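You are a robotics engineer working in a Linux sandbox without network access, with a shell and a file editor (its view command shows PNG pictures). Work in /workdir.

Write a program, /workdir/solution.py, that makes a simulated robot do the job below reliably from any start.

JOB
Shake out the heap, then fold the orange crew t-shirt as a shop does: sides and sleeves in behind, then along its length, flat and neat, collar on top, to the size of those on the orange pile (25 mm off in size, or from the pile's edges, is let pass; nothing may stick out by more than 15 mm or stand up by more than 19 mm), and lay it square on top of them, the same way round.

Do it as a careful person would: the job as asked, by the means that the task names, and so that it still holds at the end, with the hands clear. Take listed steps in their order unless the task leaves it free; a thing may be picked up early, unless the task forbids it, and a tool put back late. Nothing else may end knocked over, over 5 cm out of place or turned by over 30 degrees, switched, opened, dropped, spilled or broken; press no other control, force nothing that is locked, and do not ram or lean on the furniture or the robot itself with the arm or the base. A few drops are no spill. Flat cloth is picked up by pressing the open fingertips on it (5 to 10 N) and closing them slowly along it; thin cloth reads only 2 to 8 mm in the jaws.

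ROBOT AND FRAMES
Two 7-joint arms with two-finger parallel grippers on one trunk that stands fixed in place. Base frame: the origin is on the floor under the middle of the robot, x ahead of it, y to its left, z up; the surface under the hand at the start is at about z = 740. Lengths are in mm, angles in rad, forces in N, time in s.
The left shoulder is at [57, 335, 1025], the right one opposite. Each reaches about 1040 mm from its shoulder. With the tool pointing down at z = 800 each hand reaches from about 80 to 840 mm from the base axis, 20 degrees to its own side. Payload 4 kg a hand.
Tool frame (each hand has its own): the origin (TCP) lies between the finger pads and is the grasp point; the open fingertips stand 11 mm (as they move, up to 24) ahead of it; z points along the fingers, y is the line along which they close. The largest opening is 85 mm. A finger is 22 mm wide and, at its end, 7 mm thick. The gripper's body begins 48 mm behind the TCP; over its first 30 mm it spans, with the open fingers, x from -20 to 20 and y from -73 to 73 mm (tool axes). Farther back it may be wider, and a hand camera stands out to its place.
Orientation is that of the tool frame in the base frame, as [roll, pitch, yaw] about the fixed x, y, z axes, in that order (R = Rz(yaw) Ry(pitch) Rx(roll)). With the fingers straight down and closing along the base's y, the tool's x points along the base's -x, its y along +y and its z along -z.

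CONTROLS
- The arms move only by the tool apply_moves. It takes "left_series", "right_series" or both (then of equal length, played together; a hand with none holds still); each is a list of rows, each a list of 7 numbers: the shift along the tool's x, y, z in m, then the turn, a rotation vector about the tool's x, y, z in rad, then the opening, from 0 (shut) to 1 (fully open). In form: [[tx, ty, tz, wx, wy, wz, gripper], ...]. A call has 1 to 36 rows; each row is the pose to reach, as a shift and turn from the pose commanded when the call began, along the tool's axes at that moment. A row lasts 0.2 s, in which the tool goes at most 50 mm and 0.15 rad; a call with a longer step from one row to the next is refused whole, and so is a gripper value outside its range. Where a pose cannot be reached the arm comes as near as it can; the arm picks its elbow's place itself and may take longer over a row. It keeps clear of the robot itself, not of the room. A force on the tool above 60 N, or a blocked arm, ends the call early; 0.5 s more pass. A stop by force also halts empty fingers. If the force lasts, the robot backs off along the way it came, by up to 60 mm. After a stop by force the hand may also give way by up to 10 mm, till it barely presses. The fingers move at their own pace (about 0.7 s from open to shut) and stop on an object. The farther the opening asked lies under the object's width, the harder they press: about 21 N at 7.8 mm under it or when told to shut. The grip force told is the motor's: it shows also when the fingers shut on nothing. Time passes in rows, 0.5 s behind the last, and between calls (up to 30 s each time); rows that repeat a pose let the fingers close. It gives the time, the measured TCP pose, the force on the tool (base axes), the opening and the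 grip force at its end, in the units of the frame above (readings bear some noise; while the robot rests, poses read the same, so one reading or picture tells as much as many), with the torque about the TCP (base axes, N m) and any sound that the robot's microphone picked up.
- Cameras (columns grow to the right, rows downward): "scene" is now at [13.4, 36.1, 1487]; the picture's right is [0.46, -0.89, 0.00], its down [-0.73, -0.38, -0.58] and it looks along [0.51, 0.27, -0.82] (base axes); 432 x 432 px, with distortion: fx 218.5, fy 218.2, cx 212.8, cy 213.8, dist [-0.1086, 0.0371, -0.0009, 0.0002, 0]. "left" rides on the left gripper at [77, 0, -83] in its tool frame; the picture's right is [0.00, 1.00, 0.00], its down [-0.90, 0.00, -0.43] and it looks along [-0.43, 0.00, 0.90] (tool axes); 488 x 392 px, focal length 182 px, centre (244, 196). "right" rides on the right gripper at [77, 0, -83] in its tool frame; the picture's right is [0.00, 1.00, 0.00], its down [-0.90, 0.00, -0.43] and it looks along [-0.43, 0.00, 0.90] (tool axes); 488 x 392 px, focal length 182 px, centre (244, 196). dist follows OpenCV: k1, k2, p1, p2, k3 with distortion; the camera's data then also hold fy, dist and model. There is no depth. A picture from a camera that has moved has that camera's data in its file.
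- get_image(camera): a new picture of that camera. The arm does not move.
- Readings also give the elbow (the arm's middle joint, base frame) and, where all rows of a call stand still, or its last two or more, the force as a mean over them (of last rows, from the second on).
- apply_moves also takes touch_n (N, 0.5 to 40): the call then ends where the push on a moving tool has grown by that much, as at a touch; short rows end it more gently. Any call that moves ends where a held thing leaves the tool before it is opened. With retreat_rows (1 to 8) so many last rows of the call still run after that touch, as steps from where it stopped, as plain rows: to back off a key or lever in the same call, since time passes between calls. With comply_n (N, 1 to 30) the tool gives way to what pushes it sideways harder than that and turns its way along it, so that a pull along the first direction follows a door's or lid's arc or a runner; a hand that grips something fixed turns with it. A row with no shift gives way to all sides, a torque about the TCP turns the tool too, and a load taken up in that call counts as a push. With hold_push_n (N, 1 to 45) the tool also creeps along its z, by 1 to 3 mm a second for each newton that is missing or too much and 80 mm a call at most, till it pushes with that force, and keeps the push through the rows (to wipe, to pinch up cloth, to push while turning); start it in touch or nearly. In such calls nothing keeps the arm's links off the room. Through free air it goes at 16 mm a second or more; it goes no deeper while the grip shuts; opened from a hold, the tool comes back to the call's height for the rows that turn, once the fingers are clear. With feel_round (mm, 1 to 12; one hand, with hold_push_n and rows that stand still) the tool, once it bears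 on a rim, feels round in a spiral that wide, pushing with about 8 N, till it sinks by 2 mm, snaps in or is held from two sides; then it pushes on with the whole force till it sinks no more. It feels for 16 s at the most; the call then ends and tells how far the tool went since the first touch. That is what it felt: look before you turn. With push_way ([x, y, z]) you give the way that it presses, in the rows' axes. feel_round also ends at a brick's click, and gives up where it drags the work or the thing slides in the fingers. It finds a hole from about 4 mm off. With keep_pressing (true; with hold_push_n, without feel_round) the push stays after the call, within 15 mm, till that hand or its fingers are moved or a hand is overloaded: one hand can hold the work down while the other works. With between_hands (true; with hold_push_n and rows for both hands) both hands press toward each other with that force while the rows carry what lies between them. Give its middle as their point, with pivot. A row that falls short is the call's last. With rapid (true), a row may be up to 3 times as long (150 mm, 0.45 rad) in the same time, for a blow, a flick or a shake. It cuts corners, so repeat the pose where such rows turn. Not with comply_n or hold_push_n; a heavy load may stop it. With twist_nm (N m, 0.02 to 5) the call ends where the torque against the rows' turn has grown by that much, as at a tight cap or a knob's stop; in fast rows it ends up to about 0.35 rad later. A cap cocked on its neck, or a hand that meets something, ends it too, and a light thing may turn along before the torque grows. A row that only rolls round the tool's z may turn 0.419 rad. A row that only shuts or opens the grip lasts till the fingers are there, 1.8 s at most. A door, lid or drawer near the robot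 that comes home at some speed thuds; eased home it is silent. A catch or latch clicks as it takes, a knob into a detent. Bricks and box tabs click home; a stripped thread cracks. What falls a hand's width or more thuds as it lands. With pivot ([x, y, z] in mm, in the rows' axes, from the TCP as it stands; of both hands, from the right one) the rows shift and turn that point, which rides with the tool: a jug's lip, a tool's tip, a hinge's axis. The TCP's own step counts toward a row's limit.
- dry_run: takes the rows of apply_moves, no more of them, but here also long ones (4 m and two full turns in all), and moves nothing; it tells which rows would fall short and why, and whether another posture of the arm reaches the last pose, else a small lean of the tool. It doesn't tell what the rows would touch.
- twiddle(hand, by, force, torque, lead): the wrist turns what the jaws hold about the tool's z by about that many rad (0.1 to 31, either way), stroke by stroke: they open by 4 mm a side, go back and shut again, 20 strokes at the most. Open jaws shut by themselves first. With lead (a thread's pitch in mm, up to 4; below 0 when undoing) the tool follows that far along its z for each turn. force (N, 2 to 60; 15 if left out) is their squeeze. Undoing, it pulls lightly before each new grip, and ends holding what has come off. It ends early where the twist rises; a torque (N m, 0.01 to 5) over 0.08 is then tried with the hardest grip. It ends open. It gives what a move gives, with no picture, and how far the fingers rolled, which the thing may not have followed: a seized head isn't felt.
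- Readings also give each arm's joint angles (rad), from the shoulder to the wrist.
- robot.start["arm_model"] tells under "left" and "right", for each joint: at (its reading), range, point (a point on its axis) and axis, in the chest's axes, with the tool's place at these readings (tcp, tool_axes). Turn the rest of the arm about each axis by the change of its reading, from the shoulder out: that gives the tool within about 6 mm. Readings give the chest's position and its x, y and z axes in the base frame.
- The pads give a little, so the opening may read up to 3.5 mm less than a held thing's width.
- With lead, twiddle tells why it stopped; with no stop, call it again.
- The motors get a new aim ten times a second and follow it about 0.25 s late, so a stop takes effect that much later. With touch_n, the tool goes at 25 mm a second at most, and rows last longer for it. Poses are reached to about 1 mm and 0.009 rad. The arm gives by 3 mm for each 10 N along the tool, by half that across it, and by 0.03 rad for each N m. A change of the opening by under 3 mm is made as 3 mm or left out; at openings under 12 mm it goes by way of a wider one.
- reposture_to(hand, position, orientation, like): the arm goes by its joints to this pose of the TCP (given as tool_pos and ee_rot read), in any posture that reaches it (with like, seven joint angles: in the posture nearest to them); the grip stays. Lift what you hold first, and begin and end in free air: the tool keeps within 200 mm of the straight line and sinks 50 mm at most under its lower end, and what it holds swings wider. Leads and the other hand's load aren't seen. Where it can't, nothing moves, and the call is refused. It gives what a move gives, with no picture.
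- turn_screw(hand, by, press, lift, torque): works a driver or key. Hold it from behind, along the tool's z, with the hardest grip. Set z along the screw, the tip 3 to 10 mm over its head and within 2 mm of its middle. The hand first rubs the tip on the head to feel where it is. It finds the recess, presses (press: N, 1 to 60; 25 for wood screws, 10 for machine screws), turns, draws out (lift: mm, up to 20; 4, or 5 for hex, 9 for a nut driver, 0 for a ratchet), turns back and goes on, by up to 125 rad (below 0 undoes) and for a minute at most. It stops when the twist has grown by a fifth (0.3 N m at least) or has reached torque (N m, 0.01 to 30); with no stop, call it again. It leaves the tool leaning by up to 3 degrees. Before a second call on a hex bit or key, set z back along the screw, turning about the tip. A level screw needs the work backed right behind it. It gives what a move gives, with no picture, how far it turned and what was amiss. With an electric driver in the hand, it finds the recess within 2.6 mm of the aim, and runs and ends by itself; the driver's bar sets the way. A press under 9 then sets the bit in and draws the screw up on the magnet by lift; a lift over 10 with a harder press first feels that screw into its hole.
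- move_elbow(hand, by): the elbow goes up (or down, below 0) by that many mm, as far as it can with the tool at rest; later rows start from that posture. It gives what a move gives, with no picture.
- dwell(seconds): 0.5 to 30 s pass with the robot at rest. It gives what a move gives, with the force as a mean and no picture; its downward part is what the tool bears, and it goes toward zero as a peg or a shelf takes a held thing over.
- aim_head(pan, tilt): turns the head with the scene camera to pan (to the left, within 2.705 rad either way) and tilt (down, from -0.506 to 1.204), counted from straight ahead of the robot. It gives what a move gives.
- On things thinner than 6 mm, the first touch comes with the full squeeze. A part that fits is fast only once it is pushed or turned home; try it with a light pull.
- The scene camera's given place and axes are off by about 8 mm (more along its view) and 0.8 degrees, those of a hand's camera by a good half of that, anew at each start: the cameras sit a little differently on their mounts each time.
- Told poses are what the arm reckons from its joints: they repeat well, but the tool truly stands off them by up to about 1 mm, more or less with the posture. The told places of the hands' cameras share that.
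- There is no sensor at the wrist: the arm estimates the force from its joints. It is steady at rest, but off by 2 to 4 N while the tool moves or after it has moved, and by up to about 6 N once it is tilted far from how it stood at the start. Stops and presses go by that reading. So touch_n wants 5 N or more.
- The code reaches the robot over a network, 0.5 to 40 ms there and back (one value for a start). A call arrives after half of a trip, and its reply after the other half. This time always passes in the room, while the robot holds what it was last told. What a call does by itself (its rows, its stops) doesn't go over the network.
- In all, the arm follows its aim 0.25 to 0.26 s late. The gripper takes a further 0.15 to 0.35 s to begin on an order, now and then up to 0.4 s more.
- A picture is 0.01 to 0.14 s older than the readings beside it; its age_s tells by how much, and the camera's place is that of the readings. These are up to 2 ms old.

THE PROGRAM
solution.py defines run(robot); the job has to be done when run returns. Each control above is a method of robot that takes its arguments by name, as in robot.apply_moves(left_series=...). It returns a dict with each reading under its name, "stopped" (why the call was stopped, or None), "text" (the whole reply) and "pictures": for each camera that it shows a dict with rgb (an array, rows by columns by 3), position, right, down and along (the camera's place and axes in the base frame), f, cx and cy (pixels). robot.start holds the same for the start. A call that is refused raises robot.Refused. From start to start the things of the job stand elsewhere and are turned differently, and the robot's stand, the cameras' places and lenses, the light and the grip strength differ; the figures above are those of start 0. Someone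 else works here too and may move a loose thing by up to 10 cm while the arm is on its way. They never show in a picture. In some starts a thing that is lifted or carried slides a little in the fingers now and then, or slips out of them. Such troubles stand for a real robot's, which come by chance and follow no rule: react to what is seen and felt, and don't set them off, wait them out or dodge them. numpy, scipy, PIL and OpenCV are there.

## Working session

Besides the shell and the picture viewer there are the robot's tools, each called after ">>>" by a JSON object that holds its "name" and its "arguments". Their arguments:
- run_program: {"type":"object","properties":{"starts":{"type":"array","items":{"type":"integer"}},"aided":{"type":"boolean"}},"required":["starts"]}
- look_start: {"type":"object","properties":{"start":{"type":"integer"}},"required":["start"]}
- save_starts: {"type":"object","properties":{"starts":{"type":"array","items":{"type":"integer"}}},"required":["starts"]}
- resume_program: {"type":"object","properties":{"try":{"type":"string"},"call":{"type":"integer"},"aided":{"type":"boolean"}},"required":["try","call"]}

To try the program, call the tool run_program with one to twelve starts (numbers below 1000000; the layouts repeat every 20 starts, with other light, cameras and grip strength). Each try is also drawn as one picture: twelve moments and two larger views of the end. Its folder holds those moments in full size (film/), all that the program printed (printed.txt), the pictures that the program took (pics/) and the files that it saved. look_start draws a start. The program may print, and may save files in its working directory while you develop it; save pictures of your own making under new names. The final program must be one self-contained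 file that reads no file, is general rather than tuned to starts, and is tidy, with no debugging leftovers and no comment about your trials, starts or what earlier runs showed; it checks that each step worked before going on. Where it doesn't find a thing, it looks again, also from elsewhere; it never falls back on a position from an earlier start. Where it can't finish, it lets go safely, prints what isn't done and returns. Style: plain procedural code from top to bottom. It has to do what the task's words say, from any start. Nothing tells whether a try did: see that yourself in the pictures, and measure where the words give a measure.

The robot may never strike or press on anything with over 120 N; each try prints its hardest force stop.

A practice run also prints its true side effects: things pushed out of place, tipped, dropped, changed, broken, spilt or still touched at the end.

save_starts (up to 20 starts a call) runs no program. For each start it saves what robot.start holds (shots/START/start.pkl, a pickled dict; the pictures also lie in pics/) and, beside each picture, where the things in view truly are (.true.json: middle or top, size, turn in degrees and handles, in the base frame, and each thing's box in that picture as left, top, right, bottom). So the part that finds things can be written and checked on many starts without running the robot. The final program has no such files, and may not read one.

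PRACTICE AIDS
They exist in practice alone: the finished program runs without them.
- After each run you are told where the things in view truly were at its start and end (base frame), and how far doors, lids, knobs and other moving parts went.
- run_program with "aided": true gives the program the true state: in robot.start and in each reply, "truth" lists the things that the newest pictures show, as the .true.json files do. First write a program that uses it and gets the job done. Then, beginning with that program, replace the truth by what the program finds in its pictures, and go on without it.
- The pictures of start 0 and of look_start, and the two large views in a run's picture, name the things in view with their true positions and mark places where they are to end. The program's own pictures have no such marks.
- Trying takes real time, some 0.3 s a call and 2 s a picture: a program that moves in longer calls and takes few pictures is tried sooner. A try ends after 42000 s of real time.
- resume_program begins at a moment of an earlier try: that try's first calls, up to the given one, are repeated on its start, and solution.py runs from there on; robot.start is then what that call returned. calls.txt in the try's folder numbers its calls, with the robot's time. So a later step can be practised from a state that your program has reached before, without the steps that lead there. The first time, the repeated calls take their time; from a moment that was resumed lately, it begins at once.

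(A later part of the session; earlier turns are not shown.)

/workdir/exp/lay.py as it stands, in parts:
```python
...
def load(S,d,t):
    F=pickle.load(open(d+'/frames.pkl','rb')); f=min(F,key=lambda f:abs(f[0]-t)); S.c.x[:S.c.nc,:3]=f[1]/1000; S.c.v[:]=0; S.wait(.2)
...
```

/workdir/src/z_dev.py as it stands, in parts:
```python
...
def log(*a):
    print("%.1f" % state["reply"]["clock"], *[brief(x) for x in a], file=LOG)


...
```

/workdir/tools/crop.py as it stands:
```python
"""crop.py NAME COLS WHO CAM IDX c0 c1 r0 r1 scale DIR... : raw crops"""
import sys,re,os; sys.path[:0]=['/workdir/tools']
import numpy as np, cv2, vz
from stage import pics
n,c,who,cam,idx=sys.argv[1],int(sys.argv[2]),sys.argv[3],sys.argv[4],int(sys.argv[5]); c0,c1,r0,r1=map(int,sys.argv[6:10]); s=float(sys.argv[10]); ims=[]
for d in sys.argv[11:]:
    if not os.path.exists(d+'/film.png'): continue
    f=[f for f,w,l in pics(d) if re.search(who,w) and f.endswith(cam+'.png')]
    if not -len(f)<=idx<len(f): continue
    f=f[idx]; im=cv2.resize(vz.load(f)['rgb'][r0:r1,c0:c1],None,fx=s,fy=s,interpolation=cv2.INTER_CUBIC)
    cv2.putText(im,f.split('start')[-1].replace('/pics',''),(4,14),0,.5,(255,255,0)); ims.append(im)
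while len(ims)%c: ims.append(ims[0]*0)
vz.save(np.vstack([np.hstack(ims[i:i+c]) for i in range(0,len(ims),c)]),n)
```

View /workdir/view/h1.png

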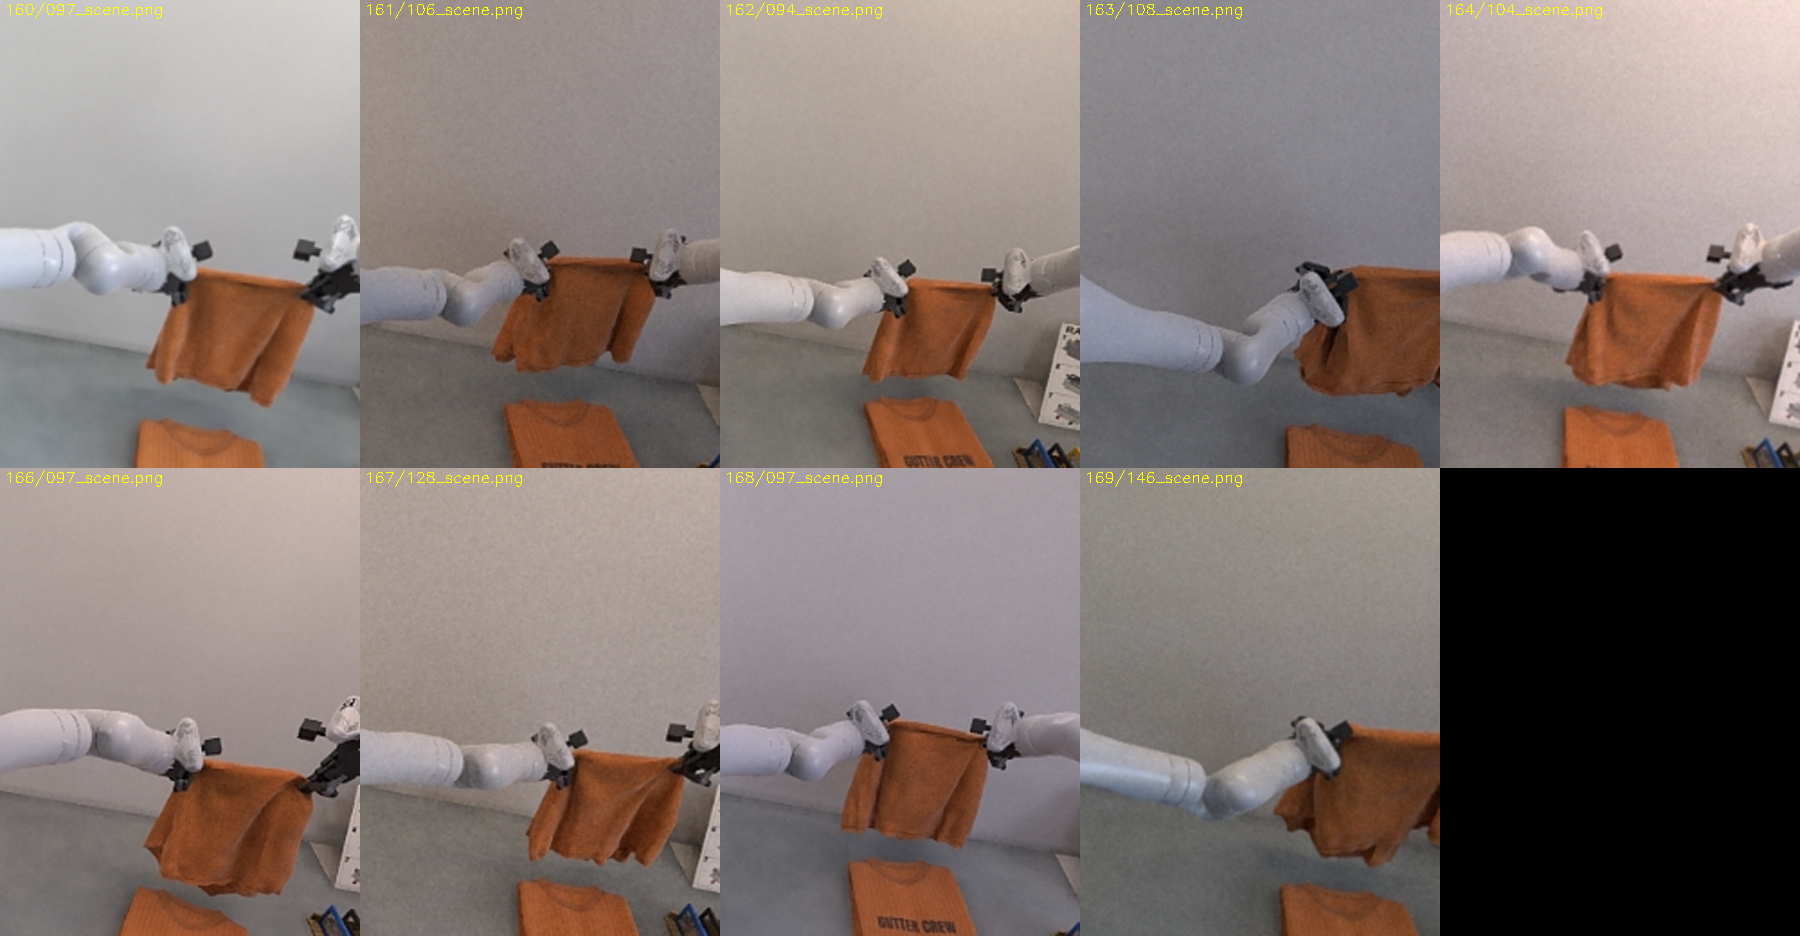

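View /workdir/runs/014_start160/film.png

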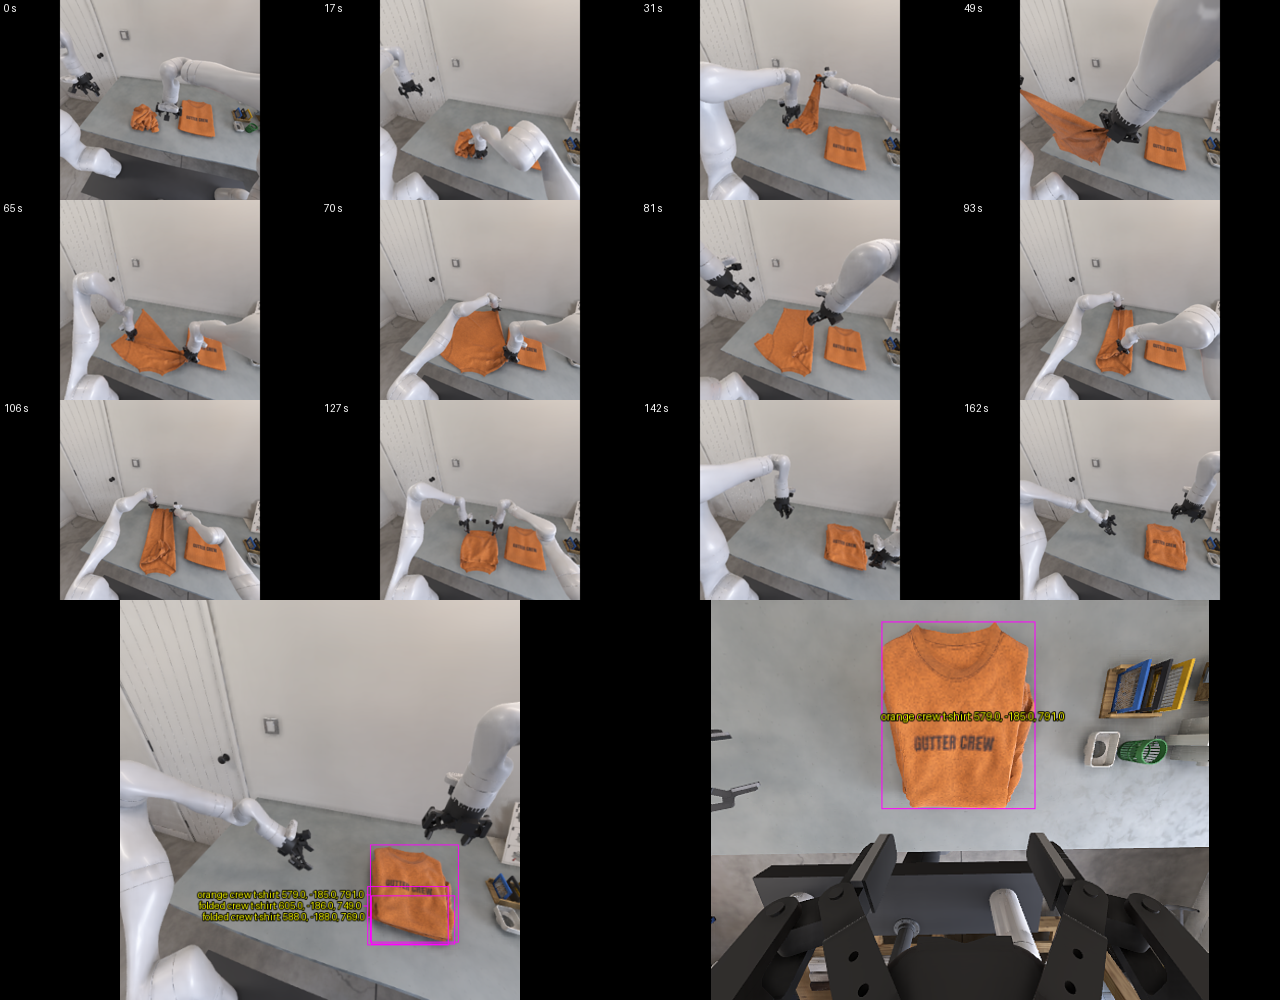

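```bash
cd /workdir && python3 tools/stage.py s0 4 "look<shake" left -1 200 720 -160 420 1.3 746 runs/014_start16[0-4] runs/014_start16[6-9] runs/014_start17*; cat > tools/grip.py <<'E'
"""grip.py DIR... : where the truth's corners lie relative to the right hand's tips"""
import sys,re,numpy as np
for d in sys.argv[1:]:
    L=open(d+'/log.txt').read().split('\n'); tcp=None; out=[]
    for l in L:
        m=re.search(r'\| r \[([-\d.]+),([-\d.]+),([-\d.]+)\] F\[(.*?)\]',l)
        if m: tcp=np.array(m.groups()[:3],float); who=l.split()[2]; F=m.group(4)
        m=re.search(r'own_corners=(\[\[.*?\]\]).*neck=(\[.*?\])',l)
        if m and tcp is not None and re.search('shake<take|raise_between|open_flap|fold_over',who):
            c=np.array(eval(m.group(1)),float); n=np.array(eval(m.group(2)),float)
            out.append('%s sl%.0f nk%.0f hemR%.0f hemL%.0f'%(who[:5]+who[-4:],*[np.linalg.norm(p-tcp) for p in (c[3],n,c[0],c[1])]))
    print(d[-3:],' | '.join(dict.fromkeys(out[:7])))
E
python3 tools/grip.py runs/014_start*; python3 - <<'E'
import json,glob,numpy as np
for k in range(20):
    for f in sorted(glob.glob(f'/workdir/shots/{k}/**/*.true.json',recursive=True)):
        t=json.load(open(f)); t=t['things'] if isinstance(t,dict) else t
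        p=[x for x in t if x['name'].startswith('folded') and x.get('centre',x.get('middle',[0,0,0]))[2]>760]
        if p: print(k,p[0].get('centre'),p[0].get('yaw')); break
E
```

```text
160 shakeoint sl600 nk264 hemR718 hemL481 | raiseends sl638 nk292 hemR752 hemL512 | swingover sl429 nk129 hemR655 hemL559 | swingover sl403 nk112 hemR645 hemL562 | swingover sl30 nk159 hemR502 hemL497 | swingover sl113 nk135 hemR191 hemL46 | swingover sl125 nk121 hemR172 hemL53
161 shakeoint sl595 nk259 hemR715 hemL478 | raiseends sl624 nk282 hemR742 hemL505 | swingover sl458 nk145 hemR677 hemL564 | swingover sl439 nk131 hemR668 hemL565 | swingover sl28 nk180 hemR504 hemL485 | swingover sl101 nk183 hemR186 hemL51 | swingover sl117 nk172 hemR179 hemL50
162 shakeoint sl606 nk265 hemR717 hemL492 | raiseends sl642 nk297 hemR735 hemL521 | swingover sl426 nk117 hemR633 hemL547 | swingover sl24 nk171 hemR482 hemL467 | swingover sl25 nk189 hemR478 hemL467 | swingover sl113 nk143 hemR167 hemL60 | swingover sl120 nk137 hemR196 hemL53
163 shakeoint sl597 nk259 hemR705 hemL475 | raiseends sl634 nk286 hemR748 hemL504 | swingover sl450 nk135 hemR651 hemL558 | swingover sl35 nk176 hemR474 hemL479 | swingover sl34 nk193 hemR471 hemL471 | swingover sl115 nk157 hemR197 hemL56 | swingover sl120 nk154 hemR184 hemL57
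164 shakeoint sl608 nk258 hemR711 hemL488 | raiseends sl638 nk293 hemR750 hemL517 | swingover sl437 nk139 hemR658 hemL558 | swingover sl410 nk124 hemR643 hemL556 | swingover sl34 nk166 hemR503 hemL496 | swingover sl33 nk168 hemR502 hemL491 | swingover sl138 nk162 hemR241 hemL46
165 shakeoint sl661 nk326 hemR770 hemL548 | raiseends sl661 nk332 hemR732 hemL550 | shakeoint sl670 nk331 hemR777 hemL553 | raiseends sl666 nk337 hemR732 hemL557
166 shakeoint sl664 nk317 hemR769 hemL550 | raiseends sl669 nk334 hemR750 hemL556 | swingover sl408 nk131 hemR628 hemL541 | swingover sl389 nk134 hemR607 hemL530 | swingover sl28 nk176 hemR503 hemL419 | swingover sl123 nk179 hemR207 hemL76 | swingover sl166 nk148 hemR191 hemL108
167 shakeoint sl658 nk325 hemR763 hemL545 | raiseends sl666 nk334 hemR751 hemL550 | shakeoint sl668 nk330 hemR771 hemL550 | raiseends sl670 nk338 hemR746 hemL551 | swingover sl388 nk126 hemR583 hemL517 | swingover sl21 nk176 hemR495 hemL427 | swingover sl21 nk181 hemR488 hemL421
168 shakeoint sl601 nk265 hemR706 hemL480 | raiseends sl635 nk296 hemR750 hemL512 | swingover sl445 nk137 hemR658 hemL553 | swingover sl420 nk120 hemR647 hemL554 | swingover sl27 nk169 hemR514 hemL502 | swingover sl118 nk152 hemR211 hemL44 | swingover sl124 nk148 hemR186 hemL46
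169 shakeoint sl653 nk313 hemR762 hemL542 | raiseends sl657 nk326 hemR742 hemL546 | shakeoint sl659 nk323 hemR765 hemL542 | raiseends sl663 nk329 hemR728 hemL549 | swingover sl412 nk129 hemR597 hemL535 | swingover sl383 nk131 hemR572 hemL524 | swingover sl27 nk156 hemR510 hemL440
170 shakeoint sl698 nk376 hemR781 hemL557 | raiseends sl709 nk399 hemR749 hemL567 | shakeoint sl713 nk384 hemR796 hemL561 | raiseends sl713 nk401 hemR732 hemL568 | swingover sl351 nk136 hemR568 hemL517 | swingover sl325 nk143 hemR551 hemL512 | swingover sl31 nk176 hemR472 hemL450
171 shakeoint sl655 nk313 hemR762 hemL542 | raiseends sl658 nk329 hemR743 hemL546 | swingover sl405 nk137 hemR610 hemL518 | swingover sl383 nk146 hemR584 hemL501 | swingover sl24 nk156 hemR508 hemL462
0 [588.0, -189.0, 769.0] -91.0
4 [578.0, -208.0, 769.0] -86.0
5 [616.0, -203.0, 769.0] -93.0
6 [514.0, -189.0, 769.0] -105.0
10 [545.0, -185.0, 769.0] -103.0
14 [570.0, -188.0, 769.0] -100.0
15 [530.0, -201.0, 769.0] -91.0
16 [555.0, -248.0, 769.0] -102.0
17 [576.0, -252.0, 769.0] -78.0
18 [549.0, -217.0, 769.0] -83.0
```

View /workdir/view/s0.png

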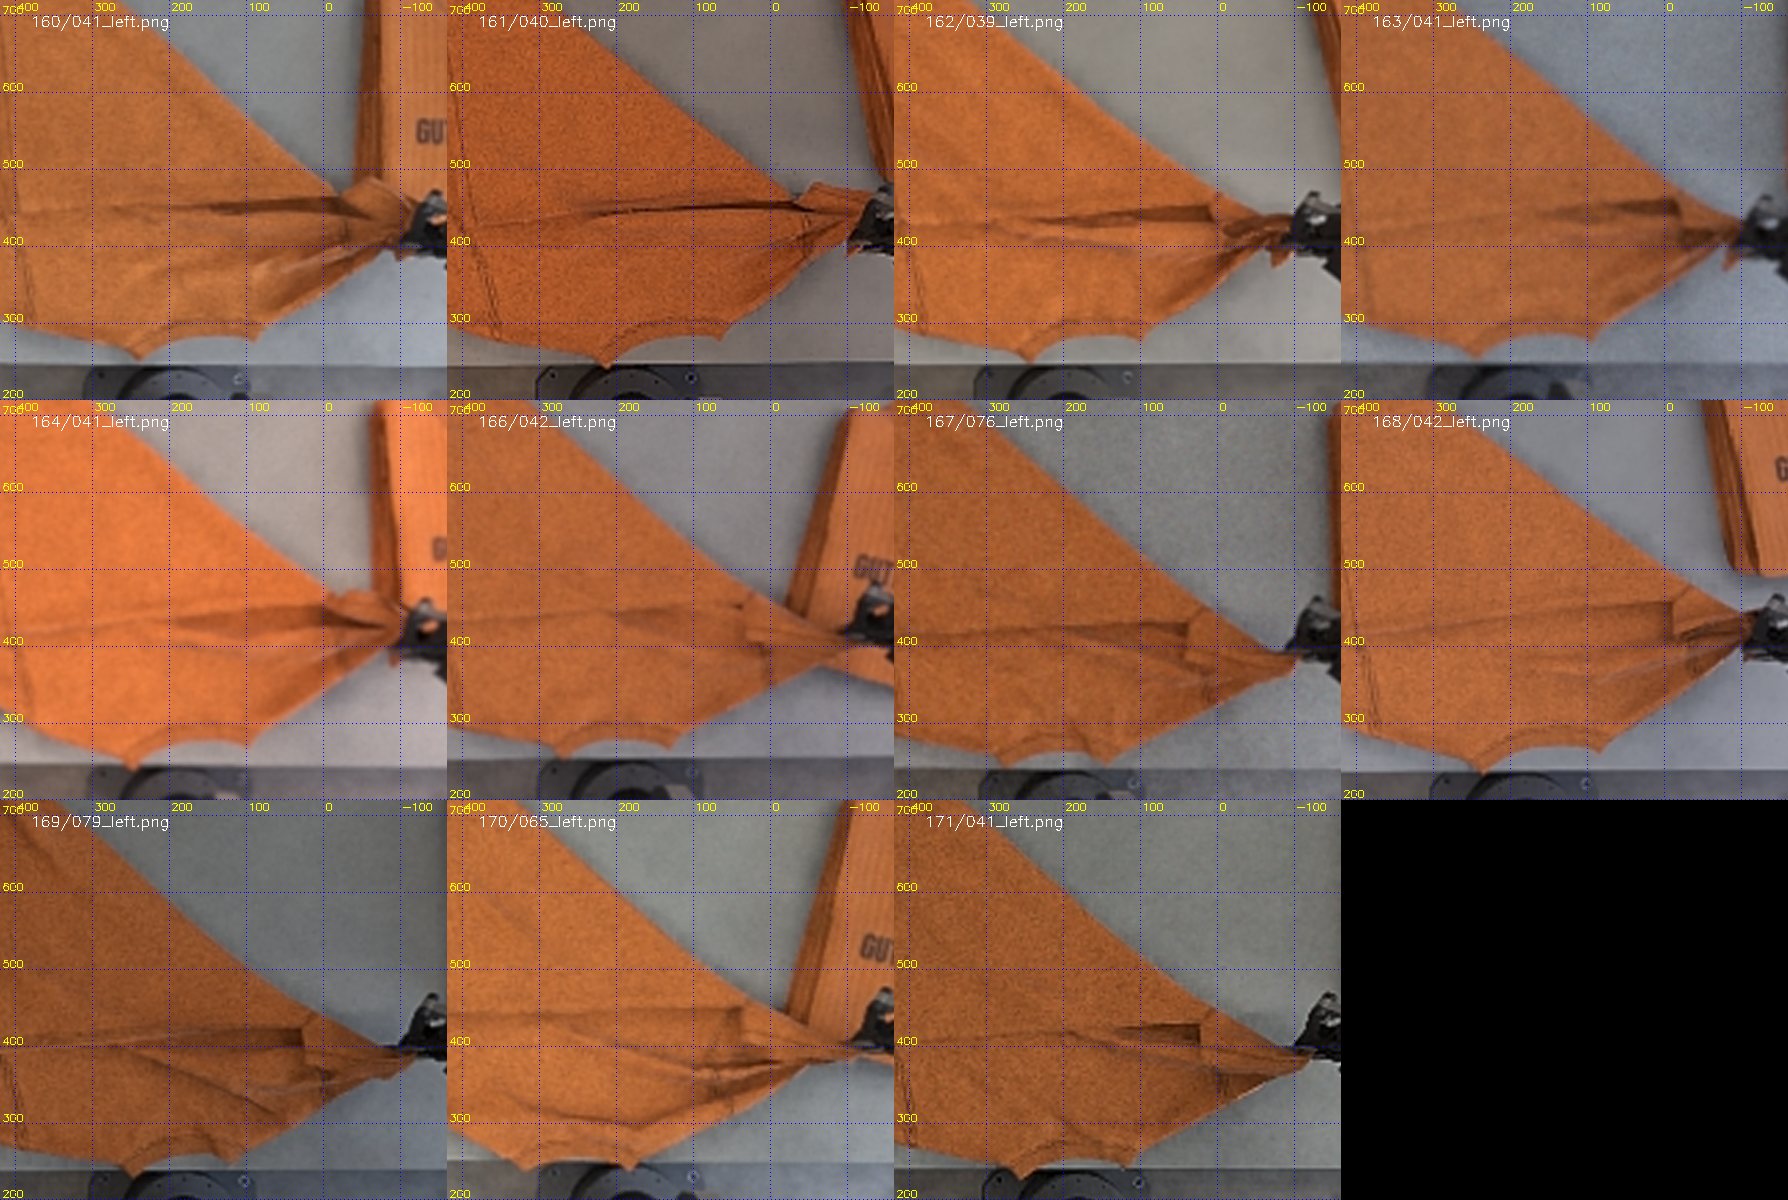

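```bash
cd /workdir && cat > tools/corner.py <<'E'
"""corner.py DIR... : true corners and the hands, in the frame of the fit after the right fold"""
import sys,re,numpy as np
for d in sys.argv[1:]:
    L=open(d+'/log.txt').read().split('\n'); 
    i=[k for k,l in enumerate(L) if ' side {' in l]
    if not i: continue
    m=re.search(r'origin=\[(.*?),(.*?)\] angle=([\d.]+)',L[i[0]-1]); o=np.array(m.groups()[:2],float); a=float(m.group(3))
    R=np.array([[np.cos(a),np.sin(a)],[-np.sin(a),np.cos(a)]]); f=lambda p: np.round(R@(np.array(p[:2],float)-o)).astype(int).tolist()
    j=[k for k,l in enumerate(L) if ' flap ' in l][-1]; print(d[-3:]); last=None; h={}
    for l in L[j-12:i[0]]:
        for s in 'lr':
            m=re.search(r'\| %s \[([-\d.]+),([-\d.]+),([-\d.]+)\] F\[(.*?)\] w([\d.]+)'%s,l)
            if m: h[s]=(f(m.groups()[:3]),m.group(4),m.group(5)); who=l.split()[2]
        m=re.search(r'own_corners=(\[\[.*?\]\]).*neck=(\[.*?\])',l)
        if m and m.group(1)!=last:
            last=m.group(1); c=eval(last); print('  ',who[:22].ljust(22),'corners',[f(p) for p in c],'neck',f(eval(m.group(2))),'L',*h.get('l',''),'R',*h.get('r',''))
E
python3 tools/corner.py runs/014_start16[0268] runs/014_start167 runs/014_start171; python3 tools/crop.py c1 3 "swing_over<open_flap" scene 0 60 330 150 360 2.2 runs/014_start16[0268] runs/014_start167 runs/014_start171;  python3 tools/crop.py c2 3 "swing_over<fold_over" scene 0 60 330 150 360 2.2 runs/014_start16[0268] runs/014_start167 runs/014_start171; python3 -c "
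import cv2,numpy as np
cv2.imwrite('view/c1.png',np.vstack([cv2.imread('view/c1.png'),cv2.imread('view/c2.png')]))"
```

```text
160Traceback (most recent call last):
  File "/workdir/tools/corner.py", line 16, in <module>
    last=m.group(1); c=eval(last); print('  ',who[:22].ljust(22),'corners',[f(p) for p in c],'neck',f(eval(m.group(2))),'L',*h.get('l',''),'R',*h.get('r',''))
                                              ^^^
NameError: name 'who' is not defined
```

View /workdir/view/c1.png

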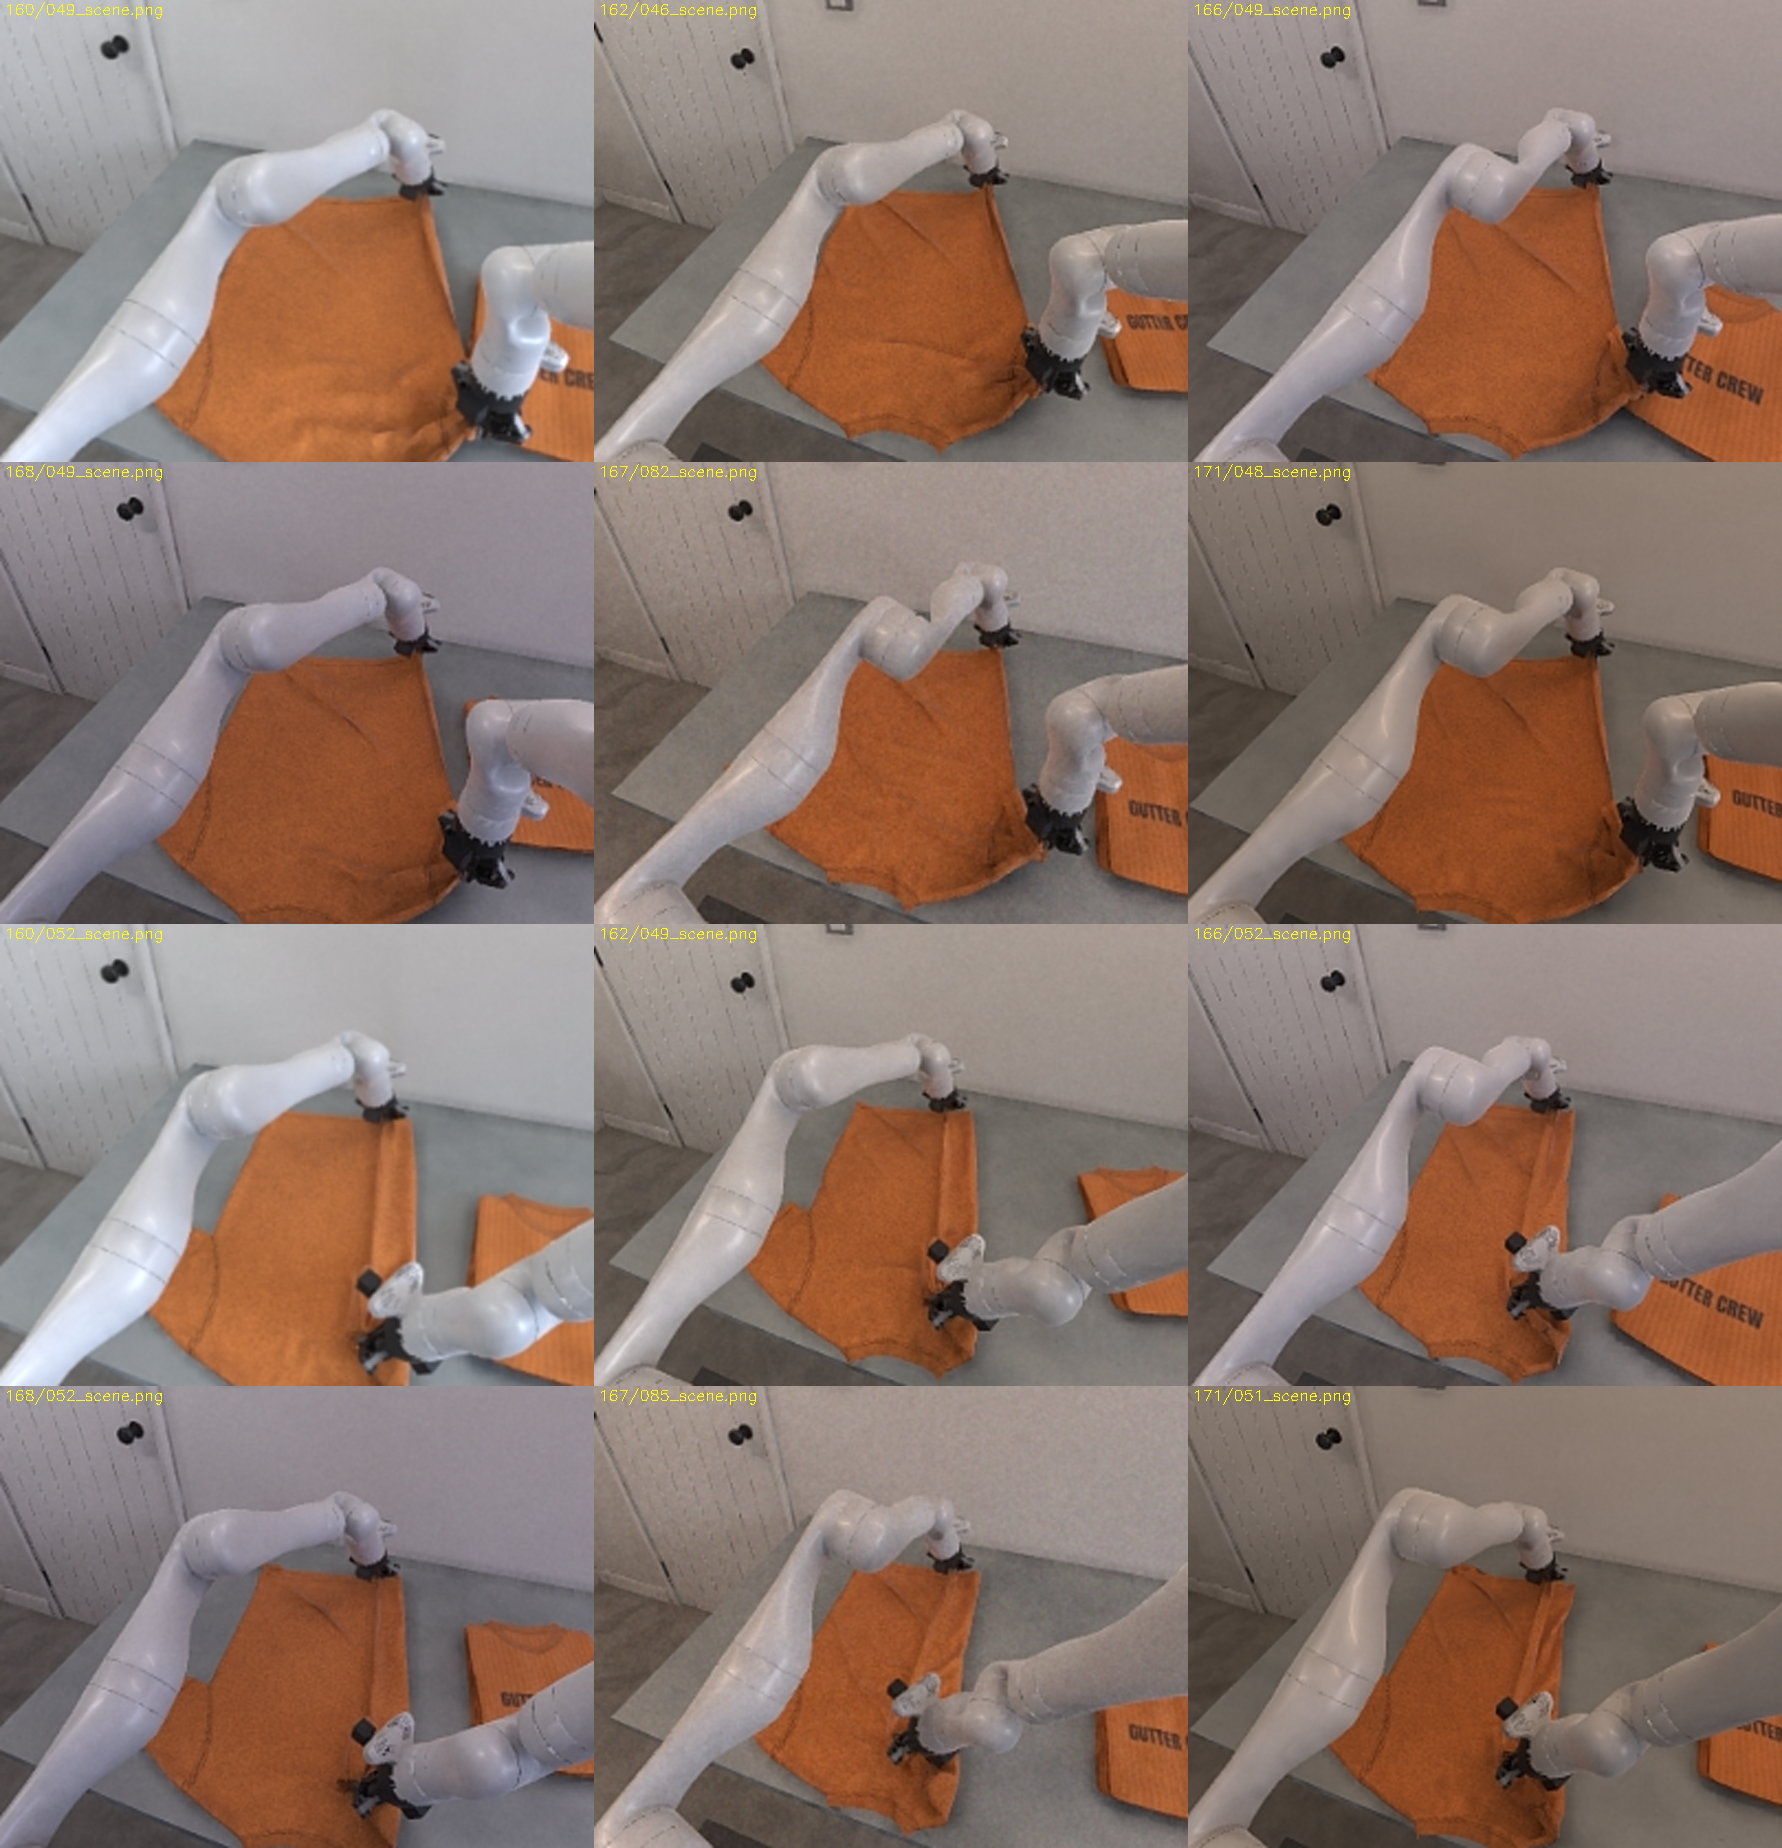

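```bash
cd /workdir && sed -i "s/last=None; h={}/last=None; h={}; who='-'/" tools/corner.py && python3 tools/corner.py runs/014_start16[0268] runs/014_start167 runs/014_start171 | cut -c1-220
```

```text
160
   -                      corners [[674, 485], [370, 601], [-25, 734], [403, 605]] neck [87, 701] L R
   look<shake_out         corners [[274, 40], [235, 476], [-217, 582], [376, 546]] neck [14, 660] L [222, 608] 0, -3, 1 85.1 R [-230, 571] 1, 1, 2 5.1
   swing_over<open_flap   corners [[269, 27], [-133, 15], [-218, 580], [359, 543]] neck [0, 662] L [-137, 40] -3, -4, 2 2.9 R [-230, 571] 1, 1, 2 5.1
   swing_over<open_flap   corners [[269, 27], [-134, 15], [-218, 580], [359, 543]] neck [0, 662] L [-137, 40] -3, -4, 2 2.9 R [-230, 571] 1, 1, 2 5.1
   swing_over<fold_over   corners [[260, 5], [-44, 8], [-78, 572], [351, 533]] neck [-2, 661] L [-49, 33] 0, -3, 3 2.9 R [-75, 566] 4, -1, 0 4.8
   swing_over<fold_over   corners [[260, 5], [-23, 9], [-51, 575], [351, 533]] neck [-2, 661] L [-29, 34] -1, -2, 0 2.9 R [-49, 570] 3, -2, 2 4.8
   look<fold_and_lay      corners [[260, 5], [-17, 15], [24, 575], [351, 533]] neck [-1, 661] L [222, 608] 0, -1, 2 85.1 R [-128, 585] 2, -2, 1 85.1
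162
   -                      corners [[630, 459], [333, 583], [-37, 730], [359, 578]] neck [56, 694] L R
   look<shake_out         corners [[224, 32], [208, 469], [-234, 579], [347, 532]] neck [-10, 653] L [200, 592] 0, 0, -1 85.3 R [-255, 575] -2, 1, 1 4.7
   swing_over<open_flap   corners [[218, 27], [-158, 25], [-233, 578], [344, 532]] neck [-14, 656] L [-155, 34] -3, -1, -1 3.2 R [-255, 575] -2, 1, 1 4.7
   swing_over<fold_over   corners [[234, 23], [-43, 26], [-78, 585], [343, 532]] neck [-13, 656] L [-41, 34] -1, -1, 1 3.2 R [-78, 572] 0, 1, 2 4.3
   look<fold_and_lay      corners [[234, 23], [-19, 41], [-22, 592], [343, 532]] neck [-12, 657] L [200, 593] 0, 0, 0 85.3 R [-152, 584] 0, 1, 0 85.3
166
   -                      corners [[642, 503], [340, 615], [-73, 704], [383, 617]] neck [61, 712] L R
   look<shake_out         corners [[265, 31], [256, 488], [-274, 556], [369, 548]] neck [18, 664] L [186, 612] -2, -1, 0 85.1 R [-266, 562] 1, 1, 2 3.9
   swing_over<open_flap   corners [[261, 26], [-143, 17], [-274, 555], [357, 538]] neck [8, 666] L [-141, 38] -4, -1, 1 2.0 R [-266, 562] 1, 1, 2 3.9
   swing_over<fold_over   corners [[251, 12], [-40, 20], [-32, 548], [354, 535]] neck [7, 667] L [-30, 41] -6, -1, 1 2.0 R [-52, 560] 2, 0, 3 3.9
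   swing_over<fold_over   corners [[251, 12], [-49, 18], [-14, 535], [354, 535]] neck [7, 667] L [-40, 40] -2, 0, 1 2.0 R [-33, 547] 1, -2, 1 3.9
   look<fold_and_lay      corners [[241, 8], [-15, 82], [17, 585], [354, 535]] neck [9, 667] L [185, 612] -3, -1, 1 85.1 R [-163, 579] 1, 0, -1 84.8
168
   -                      corners [[668, 467], [350, 573], [-32, 704], [401, 574]] neck [78, 667] L R
   look<shake_out         corners [[269, 15], [235, 468], [-234, 560], [361, 518]] neck [9, 646] L [215, 586] 2, 1, 1 84.8 R [-237, 559] 1, 5, 2 4.5
   swing_over<open_flap   corners [[252, 9], [-163, 9], [-234, 560], [358, 517]] neck [6, 647] L [-154, 34] -3, 3, 0 1.9 R [-237, 559] 1, 5, 2 4.5
   swing_over<fold_over   corners [[257, -7], [-63, 3], [-74, 553], [356, 517]] neck [5, 648] L [-56, 28] 0, 2, 3 1.9 R [-85, 555] 1, 2, -1 4.5
   swing_over<fold_over   corners [[257, -7], [-65, 3], [-49, 553], [356, 517]] neck [5, 648] L [-58, 28] 0, 4, 2 1.9 R [-59, 557] 2, 1, 1 4.5
   look<fold_and_lay      corners [[257, -7], [-44, 1], [-2, 561], [356, 517]] neck [6, 648] L [215, 585] -2, 3, 0 84.8 R [-135, 570] 2, 3, -1 85.1
167
   lay_down<lay_from_far_ corners [[619, 491], [317, 621], [-95, 688], [366, 595]] neck [40, 696] L [594, 503] 0, -1, -1 4.8 R [-96, 697] 1, 4, 0 4.8
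   look<shake_out         corners [[259, 38], [236, 479], [-292, 542], [353, 530]] neck [-3, 647] L [168, 594] 2, 2, 0 85.1 R [-280, 540] 1, 0, 0 4.8
   swing_over<open_flap   corners [[245, 34], [-152, 18], [-292, 542], [353, 530]] neck [-4, 648] L [-155, 35] 0, 2, -1 2.0 R [-280, 540] 1, 0, 0 4.8
   swing_over<fold_over   corners [[242, 23], [-29, 20], [-17, 520], [353, 529]] neck [-4, 649] L [-32, 39] -1, 2, 0 2.0 R [-33, 536] 2, 2, 1 4.8
   look<fold_and_lay      corners [[235, 21], [-9, 58], [-12, 539], [353, 529]] neck [0, 651] L [168, 594] 0, 2, 1 85.1 R [-179, 557] 1, 2, 1 85.1
171
   -                      corners [[628, 471], [318, 592], [-75, 678], [360, 583]] neck [49, 701] L R
   look<shake_out         corners [[258, 28], [242, 475], [-280, 534], [352, 533]] neck [2, 651] L [183, 583] 0, -1, 2 85.1 R [-269, 541] -1, 1, 0 4.9
   swing_over<open_flap   corners [[234, 10], [-163, 17], [-280, 534], [350, 530]] neck [1, 653] L [-156, 39] -3, 0, 0 1.9 R [-269, 541] -1, 1, 0 4.9
   swing_over<fold_over   corners [[243, 6], [-45, 19], [-32, 523], [349, 529]] neck [1, 654] L [-40, 43] -2, 0, 0 1.9 R [-54, 537] 5, -1, -1 4.9
   swing_over<fold_over   corners [[243, 6], [-41, 19], [-9, 506], [349, 529]] neck [1, 654] L [-37, 42] -2, 0, 1 1.9 R [-32, 520] 2, 0, 0 4.9
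   look<fold_and_lay      corners [[242, 5], [-4, 46], [1, 528], [349, 529]] neck [4, 655] L [183, 583] 0, 0, 1 85.1 R [-165, 555] 1, 1, -2 85.1
```

```bash
cd /workdir && for k in 167 169 171; do echo "== $k"; grep -v " pic " runs/014_start$k/log.txt | grep -B9 -m1 SETBACK | cut -c1-250; done; echo == 170;  grep -v " pic " runs/014_start170/log.txt | tail -n 9 | cut -c1-250; echo; for k in 160 161 162 163 164 166 167 168 169; do echo $k $(grep -A40 " packet " runs/014_start$k/log.txt | grep "pinch 4 " | grep -o "w[0-9.]*" | tr '\n' ' ') " hem:" $(grep -A12 -m1 " strip " runs/014_start$k/log.txt | grep "pinch 4 " | grep -o "w[0-9.]*" | tr '\n' ' ') " flap:" $(grep -A14  " flap " runs/014_start$k/log.txt | grep "pinch 4 " | grep -o "w[0-9.]*" | tr '\n' ' '); done; for d in runs/01[0-4]_start*; do k=${d##*start}; echo "$((k%20)) $(grep -m1 -o 'pile {origin=.* angle=[-0-9.]*' $d/log.txt)"; done | sort -n -u -k1,1
```

```text
== 167
59.1 pinch {left=[425,445]} 25
61.8   . press_and_shut<pinch 9 | l [425,444,773] F[-1, 0, 0] w24.9 lag1 q[-0.1, 0.6, 0.3, 2.1, -0.4, 0.5, -0.8]  t2387
63.2   . press_and_shut<pinch 2 | l [425,444,773] F[0, 0, 1] w0.0 lag2 q[-0.1, 0.6, 0.3, 2.1, -0.4, 0.5, -0.8]  t2441
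64.7   . press_and_shut<pinch 4 | l [425,444,798] F[0, 2, 1] w0.0 lag2 q[-0.1, 0.6, 0.3, 2.1, -0.4, 0.6, -0.8]  t2493
64.7 pinch {left=[431,440]} 30
66.2   . press_and_shut<pinch 4 | l [430,439,773] F[0, 2, 0] w30.8 lag2 q[-0.1, 0.6, 0.3, 2.1, -0.4, 0.5, -0.8]  t2552
67.7   . press_and_shut<pinch 2 | l [431,438,772] F[0, 1, 0] w1.5 lag2 q[-0.1, 0.6, 0.3, 2.1, -0.4, 0.5, -0.8]  t2617
69.7   . press_and_shut<pinch 4 | l [430,439,797] F[0, 1, -1] w1.5 lag2 q[-0.0, 0.6, 0.3, 2.1, -0.4, 0.6, -0.8]  t2711
72.1   . swing_over<open_flap 14 | l [713,228,1032] F[2, 2, 0] w0.0 lag308 q[0.2, 0.6, 0.1, 1.0, -0.1, 1.2, -0.4] stopped in row 8 (left hand): the held thing left the tool; the commanded pose is now the measured one t2826
72.1 SETBACK a move was stopped: stopped in row 8 (left hand): the held thing left the tool; the commanded pose is now the measured one
== 169
59.4   . press_and_shut<pinch 2 | l [418,442,771] F[0, 0, 1] w5.2 lag3 q[-0.1, 0.6, 0.3, 2.1, -0.4, 0.5, -0.8]  t2657
60.8   . press_and_shut<pinch 4 | l [418,442,796] F[0, -1, -2] w5.2 lag3 q[-0.0, 0.6, 0.4, 2.1, -0.4, 0.5, -0.8]  t2725
61.5   . spread_out<pinch 1 | l [417,442,774] F[1, -2, -2] w5.2 lag3 q[-0.1, 0.6, 0.3, 2.1, -0.4, 0.5, -0.8]  t2771
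63.4   . spread_out<pinch 3 | l [418,442,812] F[1, 0, -1] w25.2 lag3 q[-0.0, 0.5, 0.4, 2.1, -0.4, 0.6, -0.8]  t2884
63.4 pinch {left=[415,441]} 20
64.7   . press_and_shut<pinch 4 | l [418,442,772] F[1, -1, 0] w20.0 lag3 q[-0.1, 0.6, 0.3, 2.1, -0.4, 0.5, -0.8]  t2957
66.2   . press_and_shut<pinch 2 | l [418,442,772] F[1, 1, 0] w1.5 lag3 q[-0.1, 0.6, 0.3, 2.1, -0.4, 0.5, -0.8]  t3077
67.7   . press_and_shut<pinch 4 | l [418,441,796] F[2, -1, -3] w1.5 lag3 q[-0.0, 0.6, 0.4, 2.1, -0.4, 0.5, -0.8]  t3166
70.1   . swing_over<open_flap 15 | l [727,216,1019] F[0, 0, -1] w0.4 lag287 q[0.2, 0.7, 0.2, 1.0, -0.2, 1.1, -0.4] stopped in row 9 (left hand): the held thing left the tool; the commanded pose is now the measured one t3452
70.1 SETBACK a move was stopped: stopped in row 9 (left hand): the held thing left the tool; the commanded pose is now the measured one
== 171
86.2 follow [-1.30,4.98,1.09] 56 78 125
86.2 short {left=[-8,0.01] right=[-1.40,0.05]} [-11,-7.63,-7.88,-5.65,-6.46,-6.50,-7.84,-9,-10,-9,-6.76,-3.76,0.68,3.31,3.40]
87.0   . fold_over<fold_left_side 1 | l [864,357,784] F[-1, 2, 0] w4.9 lag1 q[0.0, 1.1, 0.1, 1.0, -0.2, 0.5, 0.2] | r [402,217,780] F[2, 2, 3] w2.7 lag2 q[1.0, 0.9, 0.0, 1.5, -0.1, 0.4, -1.4]  t4650
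88.9   . let_go<fold_over 4 | l [868,319,885] F[-1, 1, 1] w23.6 lag2 q[0.1, 1.0, 0.2, 0.9, -0.2, 0.7, 0.1] | r [406,180,878] F[1, -1, -2] w23.6 lag2 q[0.9, 0.7, 0.0, 1.5, -0.1, 0.6, -1.4]  t4872
91.6   . look<fold_and_lay 7 | l [307,380,1296] F[-2, 0, 0] w85.1 lag3 q[0.1, -0.4, 0.2, 1.4, 0.0, 1.7, 0.1] | r [371,35,1192] F[1, 0, 1] w85.1 lag2 q[0.4, 0.1, -0.6, 1.3, 0.2, 1.3, -0.3]  t4920
91.6 strip [[-98,-100,-101,-103,-123,-141,-149],[135,140,139,133,118,119,111]] 10 689
91.6 pinch {left=[855,376] right=[866,187]} 60
95.1   . press_and_shut<pinch 9 | l [849,378,765] F[0, 0, 0] w60.4 lag2 q[-0.0, 1.3, 0.2, 0.6, -0.4, 1.0, 0.2] | r [854,176,764] F[1, 0, 0] w60.4 lag3 q[0.4, 1.5, -0.4, 0.5, 0.5, 0.3, -0.2]  t4969
97.2   . press_and_shut<pinch 2 | l [848,375,771] F[1, -2, 2] w3.4 lag6 q[-0.0, 1.3, 0.2, 0.6, -0.4, 1.1, 0.2] | r [850,177,766] F[2, 1, 0] w3.0 lag3 q[0.4, 1.4, -0.4, 0.6, 0.5, 0.3, -0.2] stopped in row 2 (left hand): the held thing left the tool; t
97.2 SETBACK a move was stopped: stopped in row 2 (left hand): the held thing left the tool; the commanded pose is now the measured one
== 170
156.5 follow [-2.25,2.26,-0.27] 29 57 97
156.5 short {left=[0.45,0.02] right=[-1.67,0.01]} [2.49,1.22,-0.43,-2.68,-3.34,-0.74,-0.49,-2.25,0.51,nan]
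157.2   . fold_over<fold_length 1 | l [290,367,796] F[0, 1, 3] w2.4 lag2 q[-1.0, 0.7, -0.7, 2.2, 0.2, 0.7, 2.4] | r [339,142,795] F[0, 2, 1] w2.1 lag1 q[0.2, 1.2, -1.2, 1.6, 0.9, 0.8, 0.9]  t8501
159.1   . let_go<fold_over 4 | l [251,364,895] F[2, 3, 2] w23.4 lag2 q[-1.2, 0.4, -0.9, 2.2, 0.0, 1.0, 2.6] | r [300,138,896] F[-1, 2, 2] w24.1 lag1 q[0.2, 1.0, -1.3, 1.6, 0.8, 0.9, 0.8]  t8579
162.6   . picture_from_above<find_pile 11 | l [480,661,1150] F[-1, 0, 0] w85.0 lag1 q[-0.2, 0.4, 0.9, 1.1, -0.4, 1.5, 0.3] | r [452,-180,1137] F[0, 0, 1] w84.7 lag1 q[-0.3, 0.3, -1.0, 1.4, 0.3, 1.5, -0.6]  t8587
162.6 pile {origin=[547,-178] angle=-0.24 size=[355,275] top=779}
165.7   . picture_from_above<lift_onto_pile 5 | l [480,661,1150] F[0, 0, 1] w85.0 lag1 q[-0.2, 0.4, 0.9, 1.1, -0.4, 1.5, 0.3] | r [348,223,1136] F[0, -1, 0] w84.7 lag43 q[1.1, 0.9, -0.7, 0.1, 0.8, 2.1, -1.1]  t8595
166.4   . picture_from_above<lift_onto_pile 2 | l [480,661,1150] F[0, 0, 1] w85.0 lag1 q[-0.2, 0.4, 0.9, 1.1, -0.4, 1.5, 0.3] | r [348,224,1136] F[0, -1, 1] w85.0 lag42 q[1.1, 1.0, -0.7, 0.1, 0.8, 2.1, -1.1]  t8597
166.4 SETBACK a hand could not get to its place

160 w7.7 w7.2  hem: w4.0 w2.9  flap: w3.5
161 w6.9 w4.8 w79.5 w5.1  hem: w2.7 w3.6  flap: w0.0 w30.9 w2.7
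162 w7.6 w6.8  hem: w4.0 w6.1  flap: w3.2
163 w6.7 w4.0 w78.7 w4.5 w86.1 w4.8  hem: w2.9 w3.2  flap: w2.9
164 w7.2 w2.7 w79.4 w6.1  hem: w2.3 w3.0  flap: w2.7
166 w8.1 w8.1  hem: w2.5 w2.5  flap: w2.0
167 w7.7 w7.9  hem: w3.5 w4.4  flap: w0.0 w30.8 w1.5 w2.4
168 w5.6 w6.7  hem: w4.5 w3.5  flap: w2.4
169 w6.9 w1.5 w79.2 w3.2 w85.5 w4.3  hem: w3.2 w4.3  flap: w5.2 w20.0 w1.5 w0.0 w30.8 w2.8
0 pile {origin=[587,-186] angle=-0.01
1 pile {origin=[673,-243] angle=0.21
2 pile {origin=[665,-302] angle=0.25
3 pile {origin=[612,-312] angle=-0.01
4 pile {origin=[578,-207] angle=0.06
5 pile {origin=[611,-191] angle=-0.06
6 pile {origin=[524,-191] angle=-0.26
7 pile {origin=[565,-298] angle=0.05
8 pile {origin=[688,-195] angle=0.18
9 pile {origin=[617,-314] angle=0.03
10 pile {origin=[542,-187] angle=-0.23
11 pile {origin=[630,-313] angle=-0.05
12 pile {origin=[758,-199] angle=-0.17
13 pile {origin=[681,-325] angle=0.11
14 pile {origin=[570,-187] angle=-0.18
15 pile {origin=[522,-203] angle=-0.03
16 pile {origin=[557,-245] angle=-0.22
17 pile {origin=[577,-253] angle=0.20
18 pile {origin=[552,-217] angle=0.10
19 pile {origin=[607,-229] angle=0.08
```

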